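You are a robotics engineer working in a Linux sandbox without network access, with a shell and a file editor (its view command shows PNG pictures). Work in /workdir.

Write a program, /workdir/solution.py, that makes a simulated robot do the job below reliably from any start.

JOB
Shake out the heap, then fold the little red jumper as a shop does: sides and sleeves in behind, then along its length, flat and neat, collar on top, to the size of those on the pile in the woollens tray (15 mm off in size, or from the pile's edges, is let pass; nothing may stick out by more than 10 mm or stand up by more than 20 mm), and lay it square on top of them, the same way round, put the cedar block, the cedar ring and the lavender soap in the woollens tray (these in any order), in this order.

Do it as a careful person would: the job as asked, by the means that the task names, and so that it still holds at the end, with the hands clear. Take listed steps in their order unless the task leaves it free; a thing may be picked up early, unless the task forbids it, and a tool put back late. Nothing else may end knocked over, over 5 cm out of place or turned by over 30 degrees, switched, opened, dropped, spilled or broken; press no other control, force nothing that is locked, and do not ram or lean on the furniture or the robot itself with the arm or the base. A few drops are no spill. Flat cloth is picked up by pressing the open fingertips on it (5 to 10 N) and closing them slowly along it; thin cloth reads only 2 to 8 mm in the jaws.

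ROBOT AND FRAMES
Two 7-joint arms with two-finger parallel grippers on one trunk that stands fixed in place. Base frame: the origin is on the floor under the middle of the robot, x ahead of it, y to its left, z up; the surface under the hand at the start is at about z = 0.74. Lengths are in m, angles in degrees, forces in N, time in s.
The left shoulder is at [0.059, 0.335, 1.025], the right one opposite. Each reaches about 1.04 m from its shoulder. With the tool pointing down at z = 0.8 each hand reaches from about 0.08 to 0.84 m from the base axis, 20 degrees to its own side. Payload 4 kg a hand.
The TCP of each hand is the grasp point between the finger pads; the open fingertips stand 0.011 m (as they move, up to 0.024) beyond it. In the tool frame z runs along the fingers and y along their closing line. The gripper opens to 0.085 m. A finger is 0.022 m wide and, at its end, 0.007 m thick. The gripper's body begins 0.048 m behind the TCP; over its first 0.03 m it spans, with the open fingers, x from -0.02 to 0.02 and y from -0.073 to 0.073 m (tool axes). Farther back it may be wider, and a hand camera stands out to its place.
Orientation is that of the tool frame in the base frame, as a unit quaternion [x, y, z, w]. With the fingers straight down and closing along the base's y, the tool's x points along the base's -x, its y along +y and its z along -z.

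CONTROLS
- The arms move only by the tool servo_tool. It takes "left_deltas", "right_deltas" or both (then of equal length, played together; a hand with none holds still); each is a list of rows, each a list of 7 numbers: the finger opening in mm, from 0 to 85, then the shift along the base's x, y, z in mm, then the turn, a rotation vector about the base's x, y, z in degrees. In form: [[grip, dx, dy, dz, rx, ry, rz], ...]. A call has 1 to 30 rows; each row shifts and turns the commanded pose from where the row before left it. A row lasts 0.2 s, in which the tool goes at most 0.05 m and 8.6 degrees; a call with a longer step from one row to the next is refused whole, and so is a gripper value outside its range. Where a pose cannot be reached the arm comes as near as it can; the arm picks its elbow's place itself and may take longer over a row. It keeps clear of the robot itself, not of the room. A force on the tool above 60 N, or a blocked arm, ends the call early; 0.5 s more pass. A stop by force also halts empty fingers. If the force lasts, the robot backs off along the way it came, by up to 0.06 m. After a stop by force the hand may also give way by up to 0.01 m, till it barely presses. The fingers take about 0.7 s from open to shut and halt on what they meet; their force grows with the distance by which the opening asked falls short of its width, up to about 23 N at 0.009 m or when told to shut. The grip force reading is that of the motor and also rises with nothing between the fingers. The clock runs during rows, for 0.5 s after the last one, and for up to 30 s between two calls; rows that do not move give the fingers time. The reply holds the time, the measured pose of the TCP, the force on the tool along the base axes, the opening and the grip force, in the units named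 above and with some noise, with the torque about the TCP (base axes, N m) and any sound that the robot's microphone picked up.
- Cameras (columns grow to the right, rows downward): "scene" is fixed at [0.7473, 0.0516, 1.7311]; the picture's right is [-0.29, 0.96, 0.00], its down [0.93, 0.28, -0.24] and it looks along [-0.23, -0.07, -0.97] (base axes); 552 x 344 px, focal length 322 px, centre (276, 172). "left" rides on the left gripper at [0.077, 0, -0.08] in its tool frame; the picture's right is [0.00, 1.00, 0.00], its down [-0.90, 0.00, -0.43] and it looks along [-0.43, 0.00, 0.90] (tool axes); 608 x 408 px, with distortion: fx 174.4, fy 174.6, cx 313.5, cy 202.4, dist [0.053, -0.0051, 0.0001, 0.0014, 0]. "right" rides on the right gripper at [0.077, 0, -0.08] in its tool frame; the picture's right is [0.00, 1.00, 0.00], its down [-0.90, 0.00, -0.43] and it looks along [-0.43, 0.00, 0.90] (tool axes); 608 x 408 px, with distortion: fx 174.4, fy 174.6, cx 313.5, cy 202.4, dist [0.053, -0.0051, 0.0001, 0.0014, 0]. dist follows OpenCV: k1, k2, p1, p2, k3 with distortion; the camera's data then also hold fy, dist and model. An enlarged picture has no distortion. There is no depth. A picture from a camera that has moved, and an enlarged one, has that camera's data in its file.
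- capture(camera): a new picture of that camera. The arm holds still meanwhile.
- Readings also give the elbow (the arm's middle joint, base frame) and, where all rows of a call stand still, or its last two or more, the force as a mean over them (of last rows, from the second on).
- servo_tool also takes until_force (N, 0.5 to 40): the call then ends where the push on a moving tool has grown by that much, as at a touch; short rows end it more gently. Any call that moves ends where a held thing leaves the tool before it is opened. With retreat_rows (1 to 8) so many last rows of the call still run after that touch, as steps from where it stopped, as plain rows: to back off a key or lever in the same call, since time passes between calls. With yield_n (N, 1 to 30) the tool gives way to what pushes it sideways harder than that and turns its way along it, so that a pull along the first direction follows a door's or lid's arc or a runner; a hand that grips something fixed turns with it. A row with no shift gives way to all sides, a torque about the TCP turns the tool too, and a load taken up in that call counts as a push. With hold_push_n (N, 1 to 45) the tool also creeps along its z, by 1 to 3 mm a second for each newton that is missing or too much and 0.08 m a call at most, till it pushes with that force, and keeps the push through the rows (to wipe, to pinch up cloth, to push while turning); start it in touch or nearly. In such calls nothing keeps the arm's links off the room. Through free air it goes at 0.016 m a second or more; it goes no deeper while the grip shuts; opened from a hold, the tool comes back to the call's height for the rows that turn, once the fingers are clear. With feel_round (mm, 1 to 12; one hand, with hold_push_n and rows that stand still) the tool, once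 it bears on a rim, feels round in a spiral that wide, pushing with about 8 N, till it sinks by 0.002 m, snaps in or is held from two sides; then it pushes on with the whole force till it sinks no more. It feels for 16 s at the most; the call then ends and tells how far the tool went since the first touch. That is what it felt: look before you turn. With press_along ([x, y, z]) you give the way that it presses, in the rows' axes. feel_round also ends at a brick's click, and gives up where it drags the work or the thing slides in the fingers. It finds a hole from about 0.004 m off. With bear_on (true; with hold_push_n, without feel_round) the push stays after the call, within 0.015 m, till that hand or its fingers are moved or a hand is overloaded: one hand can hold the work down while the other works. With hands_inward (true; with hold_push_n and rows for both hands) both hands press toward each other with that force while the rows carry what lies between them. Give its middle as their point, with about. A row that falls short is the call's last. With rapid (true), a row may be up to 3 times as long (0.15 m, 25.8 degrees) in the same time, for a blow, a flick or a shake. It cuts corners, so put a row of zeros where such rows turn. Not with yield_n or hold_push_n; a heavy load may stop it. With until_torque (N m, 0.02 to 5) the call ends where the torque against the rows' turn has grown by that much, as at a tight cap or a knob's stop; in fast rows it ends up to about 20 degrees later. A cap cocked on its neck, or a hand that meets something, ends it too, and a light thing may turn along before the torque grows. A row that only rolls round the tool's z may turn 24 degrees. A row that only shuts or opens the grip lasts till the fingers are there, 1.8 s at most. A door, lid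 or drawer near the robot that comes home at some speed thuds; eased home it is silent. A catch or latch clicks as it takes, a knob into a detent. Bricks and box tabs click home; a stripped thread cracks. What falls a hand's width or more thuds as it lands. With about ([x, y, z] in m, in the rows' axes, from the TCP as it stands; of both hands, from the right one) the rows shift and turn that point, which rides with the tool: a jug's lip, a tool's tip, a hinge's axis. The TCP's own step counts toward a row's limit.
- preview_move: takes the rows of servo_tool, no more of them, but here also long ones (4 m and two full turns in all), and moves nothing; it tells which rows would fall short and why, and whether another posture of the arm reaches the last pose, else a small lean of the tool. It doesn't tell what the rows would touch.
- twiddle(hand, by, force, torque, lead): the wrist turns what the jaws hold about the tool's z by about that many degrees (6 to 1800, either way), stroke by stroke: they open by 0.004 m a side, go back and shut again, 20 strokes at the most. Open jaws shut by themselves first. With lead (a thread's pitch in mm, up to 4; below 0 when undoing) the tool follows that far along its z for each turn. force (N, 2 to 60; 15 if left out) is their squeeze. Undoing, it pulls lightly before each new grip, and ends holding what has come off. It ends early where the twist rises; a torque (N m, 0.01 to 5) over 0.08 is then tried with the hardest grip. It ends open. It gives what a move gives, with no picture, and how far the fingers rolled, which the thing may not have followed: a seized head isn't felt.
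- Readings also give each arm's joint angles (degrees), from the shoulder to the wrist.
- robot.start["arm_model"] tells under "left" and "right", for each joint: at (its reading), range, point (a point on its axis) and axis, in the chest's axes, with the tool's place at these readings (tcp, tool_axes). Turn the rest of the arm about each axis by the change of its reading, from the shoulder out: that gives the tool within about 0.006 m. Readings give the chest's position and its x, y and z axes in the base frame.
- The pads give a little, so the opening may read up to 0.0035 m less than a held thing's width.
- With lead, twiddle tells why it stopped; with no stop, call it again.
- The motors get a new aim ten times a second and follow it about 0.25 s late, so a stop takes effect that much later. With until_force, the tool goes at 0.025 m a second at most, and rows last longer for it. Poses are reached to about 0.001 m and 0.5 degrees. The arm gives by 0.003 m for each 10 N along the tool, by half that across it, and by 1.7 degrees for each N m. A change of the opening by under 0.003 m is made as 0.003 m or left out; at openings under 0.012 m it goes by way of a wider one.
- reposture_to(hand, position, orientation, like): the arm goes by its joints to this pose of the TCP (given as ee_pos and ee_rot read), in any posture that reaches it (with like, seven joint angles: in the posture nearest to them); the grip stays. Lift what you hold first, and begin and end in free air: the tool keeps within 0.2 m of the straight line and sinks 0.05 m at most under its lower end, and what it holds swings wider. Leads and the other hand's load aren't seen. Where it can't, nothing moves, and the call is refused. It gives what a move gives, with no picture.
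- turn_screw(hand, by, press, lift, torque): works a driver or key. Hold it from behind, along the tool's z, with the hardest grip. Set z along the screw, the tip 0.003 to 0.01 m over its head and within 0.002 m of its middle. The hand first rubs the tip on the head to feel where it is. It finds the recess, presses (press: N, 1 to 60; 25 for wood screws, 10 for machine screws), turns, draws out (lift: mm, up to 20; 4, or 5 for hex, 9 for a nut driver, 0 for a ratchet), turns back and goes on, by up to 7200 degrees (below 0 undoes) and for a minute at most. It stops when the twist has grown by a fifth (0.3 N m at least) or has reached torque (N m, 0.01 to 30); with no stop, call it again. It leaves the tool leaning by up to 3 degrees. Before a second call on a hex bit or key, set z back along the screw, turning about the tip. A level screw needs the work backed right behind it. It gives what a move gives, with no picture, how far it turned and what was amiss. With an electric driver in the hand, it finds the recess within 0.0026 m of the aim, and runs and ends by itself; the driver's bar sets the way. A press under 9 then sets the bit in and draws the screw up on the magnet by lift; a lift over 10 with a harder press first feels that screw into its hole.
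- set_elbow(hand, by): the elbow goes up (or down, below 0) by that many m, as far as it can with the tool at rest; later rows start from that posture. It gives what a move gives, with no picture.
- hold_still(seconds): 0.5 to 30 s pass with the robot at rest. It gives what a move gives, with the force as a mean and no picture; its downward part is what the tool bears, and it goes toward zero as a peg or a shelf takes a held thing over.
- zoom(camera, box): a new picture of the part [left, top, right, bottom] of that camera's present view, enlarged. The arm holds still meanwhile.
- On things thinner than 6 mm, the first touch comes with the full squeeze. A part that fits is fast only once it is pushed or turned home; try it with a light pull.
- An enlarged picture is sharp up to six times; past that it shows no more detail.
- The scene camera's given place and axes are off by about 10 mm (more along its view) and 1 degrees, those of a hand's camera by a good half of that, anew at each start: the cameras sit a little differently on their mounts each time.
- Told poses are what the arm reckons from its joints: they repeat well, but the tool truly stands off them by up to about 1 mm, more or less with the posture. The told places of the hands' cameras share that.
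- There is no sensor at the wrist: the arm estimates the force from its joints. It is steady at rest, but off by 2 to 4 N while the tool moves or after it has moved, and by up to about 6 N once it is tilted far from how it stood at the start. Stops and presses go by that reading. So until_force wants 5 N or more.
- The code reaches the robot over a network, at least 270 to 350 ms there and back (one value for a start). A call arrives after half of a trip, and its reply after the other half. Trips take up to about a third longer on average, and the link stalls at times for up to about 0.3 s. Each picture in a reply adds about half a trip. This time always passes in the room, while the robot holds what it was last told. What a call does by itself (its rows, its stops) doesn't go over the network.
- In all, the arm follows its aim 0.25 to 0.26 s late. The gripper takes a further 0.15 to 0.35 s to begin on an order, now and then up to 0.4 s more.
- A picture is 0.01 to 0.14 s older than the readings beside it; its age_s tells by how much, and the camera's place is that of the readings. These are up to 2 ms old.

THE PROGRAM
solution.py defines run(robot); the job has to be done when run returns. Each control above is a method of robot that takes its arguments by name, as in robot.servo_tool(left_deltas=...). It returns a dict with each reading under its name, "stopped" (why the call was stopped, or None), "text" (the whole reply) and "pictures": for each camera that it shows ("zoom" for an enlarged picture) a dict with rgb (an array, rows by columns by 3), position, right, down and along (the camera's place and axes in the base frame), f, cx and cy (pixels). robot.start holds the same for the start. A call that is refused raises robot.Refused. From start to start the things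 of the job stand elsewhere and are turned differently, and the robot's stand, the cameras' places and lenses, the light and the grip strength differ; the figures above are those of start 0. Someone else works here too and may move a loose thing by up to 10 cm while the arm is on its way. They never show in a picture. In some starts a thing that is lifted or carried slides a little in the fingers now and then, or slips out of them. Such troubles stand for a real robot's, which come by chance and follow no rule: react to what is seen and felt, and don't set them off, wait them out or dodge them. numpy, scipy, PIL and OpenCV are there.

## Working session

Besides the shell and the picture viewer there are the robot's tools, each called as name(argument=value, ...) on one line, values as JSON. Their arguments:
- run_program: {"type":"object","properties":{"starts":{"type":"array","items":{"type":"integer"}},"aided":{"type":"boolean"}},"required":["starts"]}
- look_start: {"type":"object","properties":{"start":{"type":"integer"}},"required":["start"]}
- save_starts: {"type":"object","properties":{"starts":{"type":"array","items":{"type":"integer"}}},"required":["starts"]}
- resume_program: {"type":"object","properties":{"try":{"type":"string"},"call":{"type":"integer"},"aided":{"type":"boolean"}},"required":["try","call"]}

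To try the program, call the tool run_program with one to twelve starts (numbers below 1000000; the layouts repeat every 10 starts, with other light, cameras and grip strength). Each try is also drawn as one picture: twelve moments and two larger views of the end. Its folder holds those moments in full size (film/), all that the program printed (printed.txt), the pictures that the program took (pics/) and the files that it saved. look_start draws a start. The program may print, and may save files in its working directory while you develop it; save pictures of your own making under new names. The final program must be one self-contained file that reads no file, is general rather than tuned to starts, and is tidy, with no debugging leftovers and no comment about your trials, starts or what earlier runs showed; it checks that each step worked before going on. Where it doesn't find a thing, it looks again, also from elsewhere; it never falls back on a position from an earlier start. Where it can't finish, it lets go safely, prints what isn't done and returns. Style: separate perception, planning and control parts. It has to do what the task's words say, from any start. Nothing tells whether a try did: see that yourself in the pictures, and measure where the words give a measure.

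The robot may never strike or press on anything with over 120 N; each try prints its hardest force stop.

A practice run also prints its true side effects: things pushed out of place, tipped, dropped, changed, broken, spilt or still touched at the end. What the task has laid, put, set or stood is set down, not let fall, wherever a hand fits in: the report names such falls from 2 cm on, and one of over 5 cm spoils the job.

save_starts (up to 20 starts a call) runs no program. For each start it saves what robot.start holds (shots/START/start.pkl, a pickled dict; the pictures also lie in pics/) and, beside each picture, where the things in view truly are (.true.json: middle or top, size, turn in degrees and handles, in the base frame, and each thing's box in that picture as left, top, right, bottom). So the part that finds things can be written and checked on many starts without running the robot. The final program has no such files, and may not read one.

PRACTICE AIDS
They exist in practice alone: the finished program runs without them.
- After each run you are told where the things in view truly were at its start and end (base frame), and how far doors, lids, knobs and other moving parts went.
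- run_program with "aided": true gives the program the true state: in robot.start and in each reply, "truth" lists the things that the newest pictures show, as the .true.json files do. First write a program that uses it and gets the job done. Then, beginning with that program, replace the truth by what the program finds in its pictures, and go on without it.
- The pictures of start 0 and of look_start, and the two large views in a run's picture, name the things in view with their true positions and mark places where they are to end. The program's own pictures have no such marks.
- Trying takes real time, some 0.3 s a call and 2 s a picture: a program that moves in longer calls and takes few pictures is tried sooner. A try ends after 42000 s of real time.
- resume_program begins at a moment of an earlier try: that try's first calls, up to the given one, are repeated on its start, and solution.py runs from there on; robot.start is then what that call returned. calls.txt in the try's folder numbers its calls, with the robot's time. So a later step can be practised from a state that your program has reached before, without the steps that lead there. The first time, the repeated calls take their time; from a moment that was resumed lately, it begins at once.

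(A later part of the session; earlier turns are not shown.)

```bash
        pixels = view.project(np.c_[xy, np.full(len(xy), TABLE + height)])
        pixels = pixels.reshape(grid.shape).astype(np.float32)
        self.uv = grid
        self.rgb = cv2.remap(view.rgb.astype(np.float32), pixels, None, cv2.INTER_LINEAR)
        self.seen = np.all((pixels >= 0) & (pixels <= np.array(view.rgb.shape[1::-1]) - 1), axis=-1)
''','''        self.uv = np.stack(np.meshgrid(np.arange(*u_range, step), np.arange(*v_range, step)), -1)
        self.rgb, self.seen = self.redrawn(view, height)

    def redrawn(self, view, height):
        """The colours that a view gives the cells if they lie at that height, and which of them it sees."""
        xy = self.frame.world(self.uv.reshape(-1, 2))
        pixels = view.project(np.c_[xy, np.full(len(xy), TABLE + height)]).reshape(self.uv.shape).astype(np.float32)
        seen = np.all((pixels >= 0) & (pixels <= np.array(view.rgb.shape[1::-1]) - 1), axis=-1)
        return cv2.remap(view.rgb.astype(np.float32), pixels, None, cv2.INTER_LINEAR), seen
''')
sub('src/20_cloth.py','plan.redrawn(view, height)[..., 0]','plan.redrawn(view, height)[0][..., 0]')
sub('src/17_tray.py','''    pile = fit_box(plan, knit)
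    return pile if np.all((pile.size > 0.15) & (pile.size < 0.22)) else None''','''    pile = fit_box(plan, knit)
    return Box(pile.frame, pile.size + PILE_ROUNDING) if np.all((pile.size > 0.15) & (pile.size < 0.22)) else None''')
sub('src/17_tray.py','PILE_TOP, PILE_EDGE = 0.056, 0.04\n','PILE_TOP, PILE_EDGE = 0.056, 0.04\nPILE_ROUNDING = 0.006       # what the shaded, rounded edges take off the pile\'s outline\n')
sub('src/17_tray.py','''        return self.frame.world(np.array([[1, 1], [1, -1], [-1, -1], [-1, 1]]) * (self.size / 2 + margin))
''','''        return self.frame.world(np.array([[1, 1], [1, -1], [-1, -1], [-1, 1]]) * (self.size / 2 + margin))

    def contains(self, xy, margin=0.0):
        return bool(np.all(np.abs(self.frame.local(xy)) < self.size / 2 + margin))

    def carried(self, before, after):
        """The rectangle after a frame that bears it has gone from `before` to `after`."""
        angle = self.frame.angle + after.angle - before.angle
        return Box(Frame(after.world(before.local(self.frame.origin)), angle), self.size)
''')

# ---- paths
sub('src/35_paths.py','''def cuff_path(hold, start, way=((0.29, 0.41), (0.29, 0.36), (0.49, 0.22), (0.655, 0.03))):
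    """Both hands spread the sleeves, shake the body down and lay it with the hem trailing toward the robot."""
    def spread(x, height):
        return hold.at([x, -0.16 - hold.span / 2], height, lean=12 - 25 * height, pitch=20)

    laid = spread(*way[-1])
    return [Step(raised(start, 0.08), 0.06), *shake(lambda h: spread(0.40, h), 0.41, 2),
            Step(spread(*way[0]), 0.05), pause(HANDS, 2), *[Step(spread(*place), 0.05) for place in way[1:]],
            *let_go(laid, 50)]


def hem_pinches(frame, width, depth=0.003, opening=32):
    """Both hands across the hem, near its corners; a shallow pinch leaves the hem flat when it is let go."""
    line, pinches = 90 + wrap(frame.angle, 180), {}
    for hand in HANDS:
        xy = frame.world([0, depth]) + SIDE[hand] * (width / 2 - 0.014) * heading(line)
        pinches[hand] = Pinch(xy, pinch_tool(hand, xy, line + FACING[hand], 10), opening, frame.angle)
    return pinches


def hem_path(hold, frame, goal):
    """Both hands lift the hem, shake the body and draw it out flat in the frame `goal`."""
''','''def cuff_pinches(strand):
    return {"left": end_pinch("left", strand.left, -90, 15), "right": end_pinch("right", strand.right, 90)}


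def cuff_path(hold, start):
    """Both hands spread the sleeves, shake the body down and lay it with the hem trailing toward the robot."""
    hold = Hold(np.clip(hold.span + 0.02, 0.64, 0.73), FACING)

    def spread(x, height):
        return hold.at([x, -0.16 - hold.span / 2], height, lean=12 - 25 * height, pitch=20)

    lay = [Step(spread(*place), 0.05) for place in ((0.29, 0.36), (0.49, 0.22), (0.655, 0.03))]
    return [Step(raised(start, 0.08), 0.06), *shake(lambda h: spread(0.40, h), 0.41, 2),
            Step(spread(0.29, 0.41), 0.05), pause(HANDS, 2), *lay, *let_go(lay[-1].aims, 50)]


def hem_pinches(hem):
    """Both hands across the hem, near its corners; a shallow pinch leaves the hem flat when it is let go."""
    line, pinches = 90 + wrap(hem.frame.angle, 180), {}
    for hand in HANDS:
        xy = hem.frame.world([0, 0.003]) + SIDE[hand] * (hem.width / 2 - 0.014) * heading(line)
        pinches[hand] = Pinch(xy, pinch_tool(hand, xy, line + FACING[hand], 10), 32, hem.frame.angle)
    return pinches


def hem_path(hold, frame, goal):
    """Both hands lift the hem, shake the body and draw it out flat in the frame `goal`."""
    hold = replace(hold, span=HEM_WIDTH - 0.024)
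''')
s=open('src/35_paths.py').read()
i,j=s.index('def sleeve_plan('),s.index('# --- folding the sides in')
s=s[:i]+'''def sleeve_pinch(body):
    """A pinch of the left sleeve where it trails past the shoulder."""
    hand, xy = "right" if body.left > 0 else "left", body.trailing_sleeve()
    if xy is None:
        raise Setback("a sleeve lies hidden at the shoulder")
    return {hand: Pinch(xy, pinch_tool(hand, xy, wrap(body.collar.angle, 180)), 70, body.collar.angle + 180)}


def sleeve_path(body):
    """The hand that holds the left sleeve slides it out from the shoulder."""
    (hand, pinch), = sleeve_pinch(body).items()
    slide = [Step(single(hand, body.collar.world([body.left * u, v]), height, pinch.rot), 0.035)
             for u, v, height in ((0.2, 0.385, 0.02), (0.26, 0.345, 0.03))]
    return slide + let_go(slide[-1].aims, 50)


def retreat_path(aims, tips):
    """The hands bring the cloth that they hold, at `tips`, to the free side of the table and lay it down."""
    if not tips:
        return let_go(aims, 60)
    tips = np.array(tips)
    across = np.array([LANE - tips[:, 0].mean(), min(0, -0.25 - tips[:, 1].max()), 0])
    lift = max(0, TABLE + 0.3 - tips[:, 2].min()) * UP * (across[1] < -0.1)
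    lowest = min(tips[:, 2].min(), *(aim.pos[2] - tip_reach(0) for aim in aims.values()))
    way = [{hand: Aim(aim.pos + shift, aim.rot) for hand, aim in aims.items()}
           for shift in (lift, lift + across, across + (TABLE + 0.04 - lowest) * UP)]
    return [*map(Step, way), *let_go(way[-1], 60)]


'''+s[j:]
s=s.replace("shoulder: tuple = (0.085, 0.322)    #","shoulder: tuple = (0.092, 0.320)    #").replace("hem: tuple = (0.058, 0.020)","hem: tuple = (0.076, 0.020)").replace("sleeve_turn: float = 0.358 ","sleeve_turn: float = 0.385 ").replace("(0.183, 0.118)","(0.199, 0.156)")
i=s.index('@dataclass\nclass LengthFold')
s=s[:i]+'''@dataclass
class LengthFold:
    """The strip is pinched at both edges half way along and lifted, so that its halves hang back to back.
    They are drawn onto the pile from its far side, the collar's half on top."""
    top: float = 0.158                  # from the pinches to the top of the collar
    inset: float = 0.024
    opening: float = 80
    lean: float = 16
    landing: tuple = ((0.24, 0.19), (0.15, 0.14), (0.06, 0.07), (0.0, 0.025))    # (way still to go, height)
    ridge: float = -0.05                # where the hands end, from the pile's middle
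    speed: float = 0.04

    def pinches(self, strip):
        frame, v = strip.hem, strip.neck[1] - self.top
        edges = np.minimum(np.median(strip.sides(v + np.linspace(-0.04, 0.04, 9)), axis=1), strip.chest)
        pinches = {}
        for (hand, side), edge in zip(SIDE.items(), edges):
            xy = frame.world([side * (edge - self.inset), v])
            pinches[hand] = Pinch(xy, pinch_tool(hand, xy, frame.angle - 90, 14 * side), self.opening,
                                  frame.angle - 90 * side)
        return pinches

    def path(self, hold, strip, pile):
        """The steps from the pinch on."""
        shift = strip.hem.local(hold.middle)[0] - (strip.chest[0] - strip.chest[1]) / 2
        turn = hold.line - strip.hem.angle

        def over_pile(way, height):
            return hold.at(pile.world([shift, self.ridge + way]), PILE_TOP + height, pile.angle + turn, lean=self.lean)

        lay = [Step(over_pile(*place), self.speed) for place in self.landing]
        return [Step(hold.at(hold.middle, 0.23, hold.line, lean=self.lean), self.speed),
                Step(over_pile(self.landing[0][0], 0.23), EASY), pause(HANDS, 3), *lay, *let_go(lay[-1].aims)]


PAT_PLACES = [(0.046, -0.066), (-0.046, -0.066), (-0.046, -0.03), (0.046, -0.03)]


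def pat_path(xy, pile, depth=0.01, opening=40):
    """The left hand's open fingertips press the packet down at a place."""
    def at(height):
        rot = tool(pile.angle - 90 * PAT_TURN)
        return {"left": Aim(tips_at(xy, PILE_TOP + height, rot, opening), rot, opening)}

    return [Step(at(0.065), BRISK), Step(at(depth), 0.025), pause(["left"], 1), Step(at(0.065), EASY)]


PAT_TURN = 0
'''
open('src/35_paths.py','w').write(s)

# ---- Hold
sub('src/30_tool.py','''    """Cloth between both hands: how far apart they are, and the side of each one's camera,
    counted from their line, which runs from the right hand to the left one."""
    span: float
    cameras: dict
''','''    """Cloth between both hands: where they took it, the azimuth of their line, which runs from the right hand
    to the left one, how far apart they are and the side of each one's camera, counted from that line."""
    middle: np.ndarray
    line: float
    span: float
    cameras: dict
''')
sub('src/35_paths.py','hold = Hold(np.clip(hold.span + 0.02, 0.64, 0.73), FACING)','hold = replace(hold, span=np.clip(hold.span + 0.02, 0.64, 0.73), cameras=FACING)')
sub('src/30_tool.py','''def pinch_steps(pinches):
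    """Down onto the cloth with open fingers, then slowly shut, the fingertips keeping their height."""
''','''def pinch_steps(pinches):
    """The step to a place over the cloth, and those that go down onto it with open fingers
    and shut them slowly, the fingertips keeping their height."""
''')
sub('src/30_tool.py','''    return [Step(stage(1, 0.04), EASY), Step(stage(1), SLOW), Step(stage(1)), *closing, Step(stage(0), rows=2)]''',
'''    return Step(stage(1, 0.1), 0.1), [Step(stage(1, 0.04), EASY), Step(stage(1), SLOW), Step(stage(1)),
                                      *closing, Step(stage(0), rows=2)]''')

# ---- berth
s=open('src/40_grasp.py').read()
s=s[:s.index('def plan_berth')]+'''def plan_berth(grasp, tray, pile, others):
    """A free place for a thing in the left hand in the tray's strip left of the pile, and the way in."""
    beside = tray.frame.local(pile.corners())[:, 0].max() + 0.003
    middle = (beside + tray.size[0] / 2 - TRAY_WALL) / 2
    berths = [tray.frame.world([middle, v]) for v in np.arange(-0.06, 0.09, 0.012)]
    berth = max(berths, key=lambda xy: min([0.066] + [norm(xy - other.xy) for other in others]))
    entry = tray.frame.world([middle + 0.015, tray.size[1] / 2 + 0.05])
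    return replace(grasp, xy=berth, camera=tray.frame.angle - 90), entry
'''
open('src/40_grasp.py','w').write(s)

# ---- control
s=open('src/50_control.py').read()
i,j=s.index('    def pinch(self'),s.index('    @staticmethod')
s=s[:i]+'''    def travel(self, hand, aim, speed=BRISK):
        """Takes a free hand to a pose in free air, by way of its working posture if it falls short."""
        if self.move(Step({hand: aim}, speed)):
            self.reposture(hand, aim)

    def pinch(self, pinches):
        """Pinches cloth with one hand or both from above it; returns the hands that came up empty."""
        if self.move(*pinch_steps(pinches)[1], touching=True):
            self.move(pause(pinches, 1, 0), pause(pinches, 1), touching=True)
        return [hand for hand in pinches if not self.holds(hand)]

    def hold(self):
        """How both hands hold the cloth."""
        left, right = (self.tips(hand)[:2] for hand in HANDS)
        line = azimuth(left - right) % 360
        return Hold((left + right) / 2, line, norm(left - right),
                    {hand: camera_side(self.aim[hand].rot) - line for hand in HANDS})

'''+s[j:]
open('src/50_control.py','w').write(s)
EOF
cat > src/60_job.py <<'EOF'


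# --------------------------------------------------------------------- job

class Job:
    """The steps of the job, each checked by a look or by the fingers."""

    WORK = np.array([0.48, -0.40])      # the middle of the free side of the table
    ATTEMPTS = 4

    def __init__(self, robot):
        self.arms = Arms(robot)
        self.tray = self.pile = None
        self.side_fold, self.length_fold = SideFold(), LengthFold()

    # --- looking

    def calibrate_cameras(self):
        """Brings the arms into their working posture and finds how their cameras sit."""
        arms = self.arms
        views = [(hand, View(arms.reply["pictures"][hand])) for hand in HANDS]
        for hand in ("right", "left"):
            arms.reposture(hand, Aim(np.array([0.44, 0.33 * SIDE[hand], 1.08]), tool(0)))
        for hand, side in SIDE.items():
            for pos, rot in (([0.58, 0.08 * side, 1.12], tool(0, 10)), ([0.62, 0.10 * side, 1.0], tool(-90 * side, 15)),
                             ([0.62, 0.05 * side, 0.93], tool(0, 15)), ([0.60, 0.0, 0.98], tool(90 * side, 15, 0))):
                arms.move(Step({hand: Aim(np.array(pos), rot)}, BRISK))
                views.append((hand, arms.look(hand)))
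            arms.travel(hand, Aim(np.array([0.42, 0.38 * side, 1.1]), tool(0)))
        arms.mount.update(calibrate([(hand, thing) for hand, view in views for thing in find_things(view)]))

    def clear(self, hand):
        """Takes a hand out of the other one's way."""
        if hand == "left" and norm(self.arms.aim[hand].pos - REST.pos) > 0.01:
            self.arms.move(Step({hand: REST}, FAST))
        self.arms.reposture(hand, REST if hand == "left" else lookout(self.WORK))

    def tray_views(self):
        """Views of the tray from one place after another, for each that shows it."""
        self.clear("right")
        middle = self.tray.frame.origin if self.tray else np.array([0.43, 0.04])
        for shift in ((-0.06, -0.02), (-0.06, -0.07), (-0.03, 0.03), (-0.1, -0.04)):
            self.arms.travel("left", Aim(above(middle + shift, 0.38), tool(0), 85))
            view = self.arms.look("left")
            tray = find_tray(view)
            if tray:
                yield view, tray

    def see_pile(self):
        for view, tray in self.tray_views():
            pile = find_pile(view, tray)
            if pile:
                self.tray, self.pile = tray, pile
                return
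        raise Setback("the pile in the tray isn't to be seen")

    def see_tray(self):
        """Finds the tray anew, and with it the pile, which may be covered."""
        for _, tray in self.tray_views():
            self.tray, self.pile = tray, self.pile.carried(self.tray.frame, tray.frame)
            return
        raise Setback("the tray isn't to be seen")

    def see_cloth(self, around=WORK, height=0.004, closer=True):
        """The jumper from above."""
        arms = self.arms
        self.clear("left")
        for xy in (around, self.WORK - [0, 0.3], self.WORK + [0, 0.3]):
            arms.reposture("right", lookout(xy))
            cloth = Cloth(arms.look("right"), height)
            if cloth.area > 0.008:
                margin = [above(xy + shift, 0) for xy in cloth.outline()[::5] for shift in (-0.025, 0.025)]
                return Cloth(arms.look_closer("right", cloth.view, margin), height) if closer else cloth
        raise Setback("the jumper isn't to be seen")

    def see_strand(self):
        return Strand(self.see_cloth([LANE, -0.5]))

    def see_hem(self, laid):
        """The hem of the jumper, which was laid in that frame."""
        hem = find_hem(self.see_cloth(laid.world([0, 0.2])), laid.angle)
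        if not hem:
            raise Setback("the hem doesn't show")
        return hem

    def see_body(self, laid):
        return Body(self.see_hem(laid))

    def see_strip(self, laid):
        return Strip(self.see_cloth(laid.world([0, 0.18]), 0.01), laid.angle)

    def see_packet(self):
        arms, views = self.arms, []
        self.see_tray()
        for u in (0.0, 0.09):
            arms.travel("left", Aim(above(self.pile.frame.world([u, -0.07]), 0.34), tool(self.pile.frame.angle), 85))
            corners = [above(xy, Packet.HEIGHT) for xy in self.pile.corners(0.045)]
            views.append(arms.look_closer("left", arms.look("left"), corners))
        packet = Cloth(views[0], Packet.HEIGHT)
        if packet.area < 0.01 or not packet.covers(self.pile.frame.origin[None])[0]:
            raise Setback("the jumper isn't on the pile")
        return Packet(views, self.pile)

    def see_things(self, hand, around, height=0.34):
        self.clear(OTHER[hand])
        out = outward(hand, around)
        self.arms.travel(hand, single(hand, around - 0.04 * heading(out), height, tool(out, 15), 85)[hand])
        return [thing for thing in find_things(self.arms.look(hand)) if not self.tray.contains(thing.xy)]

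    def see_stowed(self):
        """The small things that lie in the tray."""
        self.see_tray()
        frame = self.tray.frame
        self.arms.travel("left", Aim(above(frame.world([0.11, -0.07]), 0.25), tool(frame.angle), 85))
        return things_in_tray(self.arms.look("left"), self.tray)

    # --- taking hold of cloth and letting go

    def take(self, look, plan):
        """Looks at the jumper and pinches it as planned from that look, which it returns.
        It looks again if the jumper lies otherwise by the time the hands are over it."""
        arms = self.arms
        for _ in range(3):
            seen = look()
            pinches = plan(seen)
            arms.go(pinch_steps(pinches)[0])
            if not any(seen.cloth.differs(Cloth(arms.look(hand), seen.cloth.plan.height), pinch.xy)
                       for hand, pinch in pinches.items()):
                break
        else:
            arms.go(pinch_steps(pinches)[0])
        for _ in range(3):
            empty = arms.pinch(pinches)
            if not empty:
                return seen
            pinches = {hand: pinches[hand].bolder() for hand in empty}
            arms.go(*let_go({hand: arms.aim[hand] for hand in empty}, 40), pinch_steps(pinches)[0])
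        raise Setback("the fingers don't get hold of the cloth")

    def carry(self, steps, **options):
        """Plays steps with cloth in the hands; it has to stay there till they let go."""
        self.arms.go(*steps, **options)

    def put_cloth_down(self):
        """Lays down whatever cloth the hands still hold, and lifts them clear."""
        arms = self.arms
        busy = {hand: arms.aim[hand] for hand in HANDS if arms.aim[hand].grip < 85 or arms.tips(hand)[2] < TABLE + 0.12}
        if busy and arms.move(*retreat_path(busy, [arms.tips(hand) for hand in busy if arms.holds(hand)])):
            arms.move(*let_go({hand: arms.aim[hand] for hand in busy}, 60))

    # --- shaking out

    def grab_heap(self):
        """The right hand takes a handful of the jumper, however it lies."""
        arms = self.arms
        for height in (0.022, 0.008, -0.002):
            xy, floor = self.see_cloth(closer=False).thickest(), 0.0
            if self.tray.contains(xy, 0.03):
                floor = PILE_TOP
                height = max(height, 0.006)
                xy = self.see_cloth(xy, Packet.HEIGHT, closer=False).thickest()
            rot = pinch_tool("right", xy, -60)
            arms.go(Step(single("right", xy, floor + 0.16, rot, 85), FAST), Step(single("right", xy, floor + 0.085, rot)))
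            arms.move(Step(single("right", xy, floor + height, rot), 0.03))
            arms.move(pause(["right"], 1, 0))
            if arms.holds("right"):
                if floor:
                    arms.go(Step(single("right", xy, 0.45, rot), 0.05))
                return
            arms.go(*let_go({"right": arms.aim["right"]}, 85))
        raise Setback("the fingers don't get hold of the heap")

    def take_right_end(self):
        self.take(self.see_strand, lambda strand: {"right": end_pinch("right", strand.right, -90)})

    def draw_out(self, height, shakes):
        """Hangs the jumper from where it is held, and then from its far end, till it lies from cuff to cuff."""
        for _ in range(5):
            if self.arms.move(*draw_path(self.arms.aim["right"], height, shakes), longest=9):
                self.put_cloth_down()
            if self.see_strand().cuff_to_cuff:
                return
            self.take_right_end()
            height, shakes = 0.76, 1
        raise Setback("the cuffs weren't found")

    def shake_out(self):
        """Shakes the jumper out and spreads it by its cuffs till its hem shows; returns the hem's frame."""
        arms = self.arms
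        self.grab_heap()
        height = 0.55
        for _ in range(3):
            self.draw_out(height, 2)
            self.take(self.see_strand, cuff_pinches)
            arms.go(*cuff_path(arms.hold(), dict(arms.aim)), longest=11)
            hem = find_hem(self.see_strand().cloth, 0)
            if hem:
                return hem.frame
            self.take_right_end()
            height = 0.76
        raise Setback("the hem doesn't show")

    def lay_face_up(self, laid):
        """Lays the jumper flat on its back by its hem; returns its frame. Drawing it out the other way turns it over."""
        goal, other = HEM_NEAR, HEM_FAR
        for _ in range(4):
            hem = self.take(partial(self.see_hem, laid), hem_pinches)
            self.arms.go(*hem_path(self.arms.hold(), hem.frame, goal))
            body, laid = self.see_body(goal), goal
            if body.front_up and body.lies_flat():
                return laid
            if not body.front_up:
                goal, other = other, goal
        raise Setback("the jumper doesn't come to lie flat")

    def bare_shoulder(self, laid):
        """Slides the left sleeve away from where the shoulder is to be pinched."""
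        for _ in range(3):
            if self.see_body(laid).shoulder_bare():
                return
            body = self.take(partial(self.see_body, laid), sleeve_pinch)
            self.arms.go(*sleeve_path(body))
        raise Setback("a sleeve stays on the shoulder")

    # --- folding

    def fold_sides(self, laid):
        """Folds the sides and sleeves in behind; returns the strip's frame."""
        body = self.take(partial(self.see_body, laid), self.side_fold.pinches)
        steps, goal = self.side_fold.path(self.arms.hold(), body)
        self.arms.go(*steps)
        return goal

    def fold_onto_pile(self, laid):
        self.see_pile()
        strip = self.take(partial(self.see_strip, laid), self.length_fold.pinches)
        self.arms.go(*self.length_fold.path(self.arms.hold(), strip, self.pile.frame))

    def pat(self, places):
        self.clear("right")
        for xy in places:
            self.arms.move(*pat_path(xy, self.pile.frame))
        self.arms.move(Step(raised({"left": self.arms.aim["left"]}, 0.1, 85), BRISK))

    def flatten(self):
        """Pats the packet flat, along its fold and wherever else it stands up; returns its faults."""
        self.pat(self.pile.frame.world(PAT_PLACES))
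        packet = self.see_packet()
        for _ in range(3):
            if packet.bulge() is None:
                break
            self.pat([packet.bulge()])
            packet = self.see_packet()
        return packet.faults()

    def fold_once(self, fussy):
        """From the shaking to the packet on the pile; returns the faults of the result."""
        laid = self.lay_face_up(self.shake_out())
        self.bare_shoulder(laid)
        laid = self.fold_sides(laid)
        faults = self.see_strip(laid).faults(self.pile.size[0])
        if faults and fussy:
            return faults
        self.fold_onto_pile(laid)
        return self.flatten()

    def fold_jumper(self):
        """Folds the jumper onto the pile, all over again if that comes out badly; returns what is still wrong."""
        for attempt in range(1, self.ATTEMPTS + 1):
            try:
                faults = self.fold_once(attempt < self.ATTEMPTS)
            except Setback as setback:
                faults = [str(setback)]
                self.put_cloth_down()
            if not faults:
                break
            print(f"Fold {attempt} of {self.ATTEMPTS}: {'; '.join(faults)}.")
        return faults

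    # --- the small things

    def pick(self, hand, thing):
        """Picks a small thing up after a close look; returns the grasp, or None if that didn't work."""
        arms = self.arms
        for _ in range(3):
            things = self.see_things(hand, thing.xy, 0.19)
            found = [t for t in things if t.name == thing.name]
            if not found:
                return None
            near, thing = norm(found[0].xy - thing.xy) < 0.04, found[0]
            if near:
                break
        grasp = plan_grasp(hand, thing, [t for t in things if t.name != thing.name])
        if not grasp:
            return None
        arms.go(Step(grasp.at(0.08, grasp.width + 20), BRISK), Step(grasp.at(0.03)))
        if not arms.move(Step(grasp.at(0), 0.01), until_force=9):
            arms.move(pause([hand], 1, grasp.width - 12))
            if self.grips(grasp) and not arms.move(Step(grasp.at(CARRY_HEIGHT), 0.015)) and self.grips(grasp):
                return grasp
        self.set_down(grasp, 0.0)
        return None

    def grips(self, grasp):
        return self.arms.width(grasp.hand) > self.arms.aim[grasp.hand].grip + 3

    def set_down(self, place, floor):
        """Lowers the hand till what it holds stands on the floor, opens it and lifts it off."""
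        arms = self.arms
        if self.grips(place):
            arms.move(Step(place.at(floor - 0.001), 0.006), until_force=6)
        back = replace(place, xy=place.xy - 0.015 * heading(place.camera))
        arms.move(pause([place.hand], 1, place.width + 14), Step(place.at(0.03), SLOW), Step(back.at(0.06), 0.03))
        arms.move(Step(raised({place.hand: arms.aim[place.hand]}, 0.1)))

    def bring(self, place, floor, *by_way_of):
        """Carries the held thing low to its place and sets it down there, or where the move ends."""
        arms = self.arms
        way = [replace(place, xy=xy) for xy in (*by_way_of, place.xy - 0.015 * heading(place.camera))]
        if arms.move(*[Step(p.at(CARRY_HEIGHT), 0.04) for p in way], Step(place.at(0.028), SLOW)):
            here = arms.aim[place.hand]
            place = replace(place, xy=arms.tips(place.hand)[:2], camera=camera_side(here.rot))
            floor = TRAY_FLOOR if self.tray.contains(place.xy) else 0.0
        self.set_down(place, floor)

    def park(self, thing, things):
        """The right hand moves a thing to where it is out of the way and the left one can reach it."""
        grasp = self.pick("right", thing)
        if grasp:
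            self.bring(plan_parking(grasp, thing, [t for t in things if t is not thing], self.tray), 0.0)

    def make_room(self):
        """Moves the small things out of the jumper's way."""
        for _ in range(5):
            things = self.see_things("right", np.array([0.66, -0.08]))
            in_the_way = [thing for thing in things if thing.xy[1] < -0.11]
            if not in_the_way:
                return
            self.park(in_the_way[0], things)

    def stow(self, thing, things, stowed):
        if not plan_grasp("left", thing, []):
            return self.park(thing, things)
        grasp = self.pick("left", thing)
        if grasp:
            berth, entry = plan_berth(grasp, self.tray, self.pile, stowed)
            self.bring(berth, TRAY_FLOOR, entry)

    def stow_things(self):
        """Puts the small things in the tray; returns what is still wrong."""
        places = np.array([[0.66, 0.0], [0.6, -0.15], [0.68, 0.15]])
        for attempt in range(13):
            stowed = self.see_stowed()
            missing = set(THING_SIZE) - {thing.name for thing in stowed}
            if not missing or attempt == 12:
                return [f"the {name} isn't seen in the tray" for name in sorted(missing)]
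            try:
                things = self.see_things("left", places[attempt % len(places)])
                if things:
                    self.stow(things[attempt % len(things)], things, stowed)
            except Setback:
                self.lift_off()

    def lift_off(self):
        """Opens the hands that are low and lifts them."""
        arms = self.arms
        low = {hand: arms.aim[hand] for hand in HANDS if arms.tips(hand)[2] < TABLE + 0.12}
        if low:
            arms.move(*let_go(low, 70))

    def do(self):
        """The whole job; returns what isn't done."""
        try:
            self.calibrate_cameras()
            self.see_pile()
            self.make_room()
            faults = self.fold_jumper()
            self.see_packet()
            faults += self.stow_things()
            return list(dict.fromkeys(faults + self.see_packet().faults()))
        except Setback as setback:
            self.put_cloth_down()
            return [str(setback)]
        finally:
            for hand in HANDS:
                self.clear(hand)


def run(robot):
    faults = Job(robot).do()
    print(f"Not done: {'; '.join(faults)}." if faults else "Done: the jumper is on the pile and the things are in the tray.")
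EOF
python - <<'EOF'
def sub(f,a,b,n=1):
    s=open(f).read(); assert s.count(a)==n,(f,a,s.count(a)); open(f,'w').write(s.replace(a,b))
sub('/workdir/dev/src/00_head.py','from dataclasses import dataclass, replace\n','from dataclasses import dataclass, replace\nfrom functools import partial\n')
sub('/workdir/dev/src/30_tool.py','''    floor: float = -0.003     # the height that the fingertips are sent to
''','''    floor: float = -0.003     # the height that the fingertips are sent to

    def bolder(self):
        """The pinch for another try: wider, deeper and farther in."""
        return replace(self, xy=self.xy + 0.007 * heading(self.inward), floor=self.floor - 0.001,
                       opening=min(80, self.opening + 14))
''')
sub('/workdir/dev/src/60_job.py','''        else:
            arms.go(pinch_steps(pinches)[0])
''','')
sub('/workdir/dev/src/60_job.py','''    def carry(self, steps, **options):
        """Plays steps with cloth in the hands; it has to stay there till they let go."""
        self.arms.go(*steps, **options)

''','')
EOF
```

```text
(no output)
```

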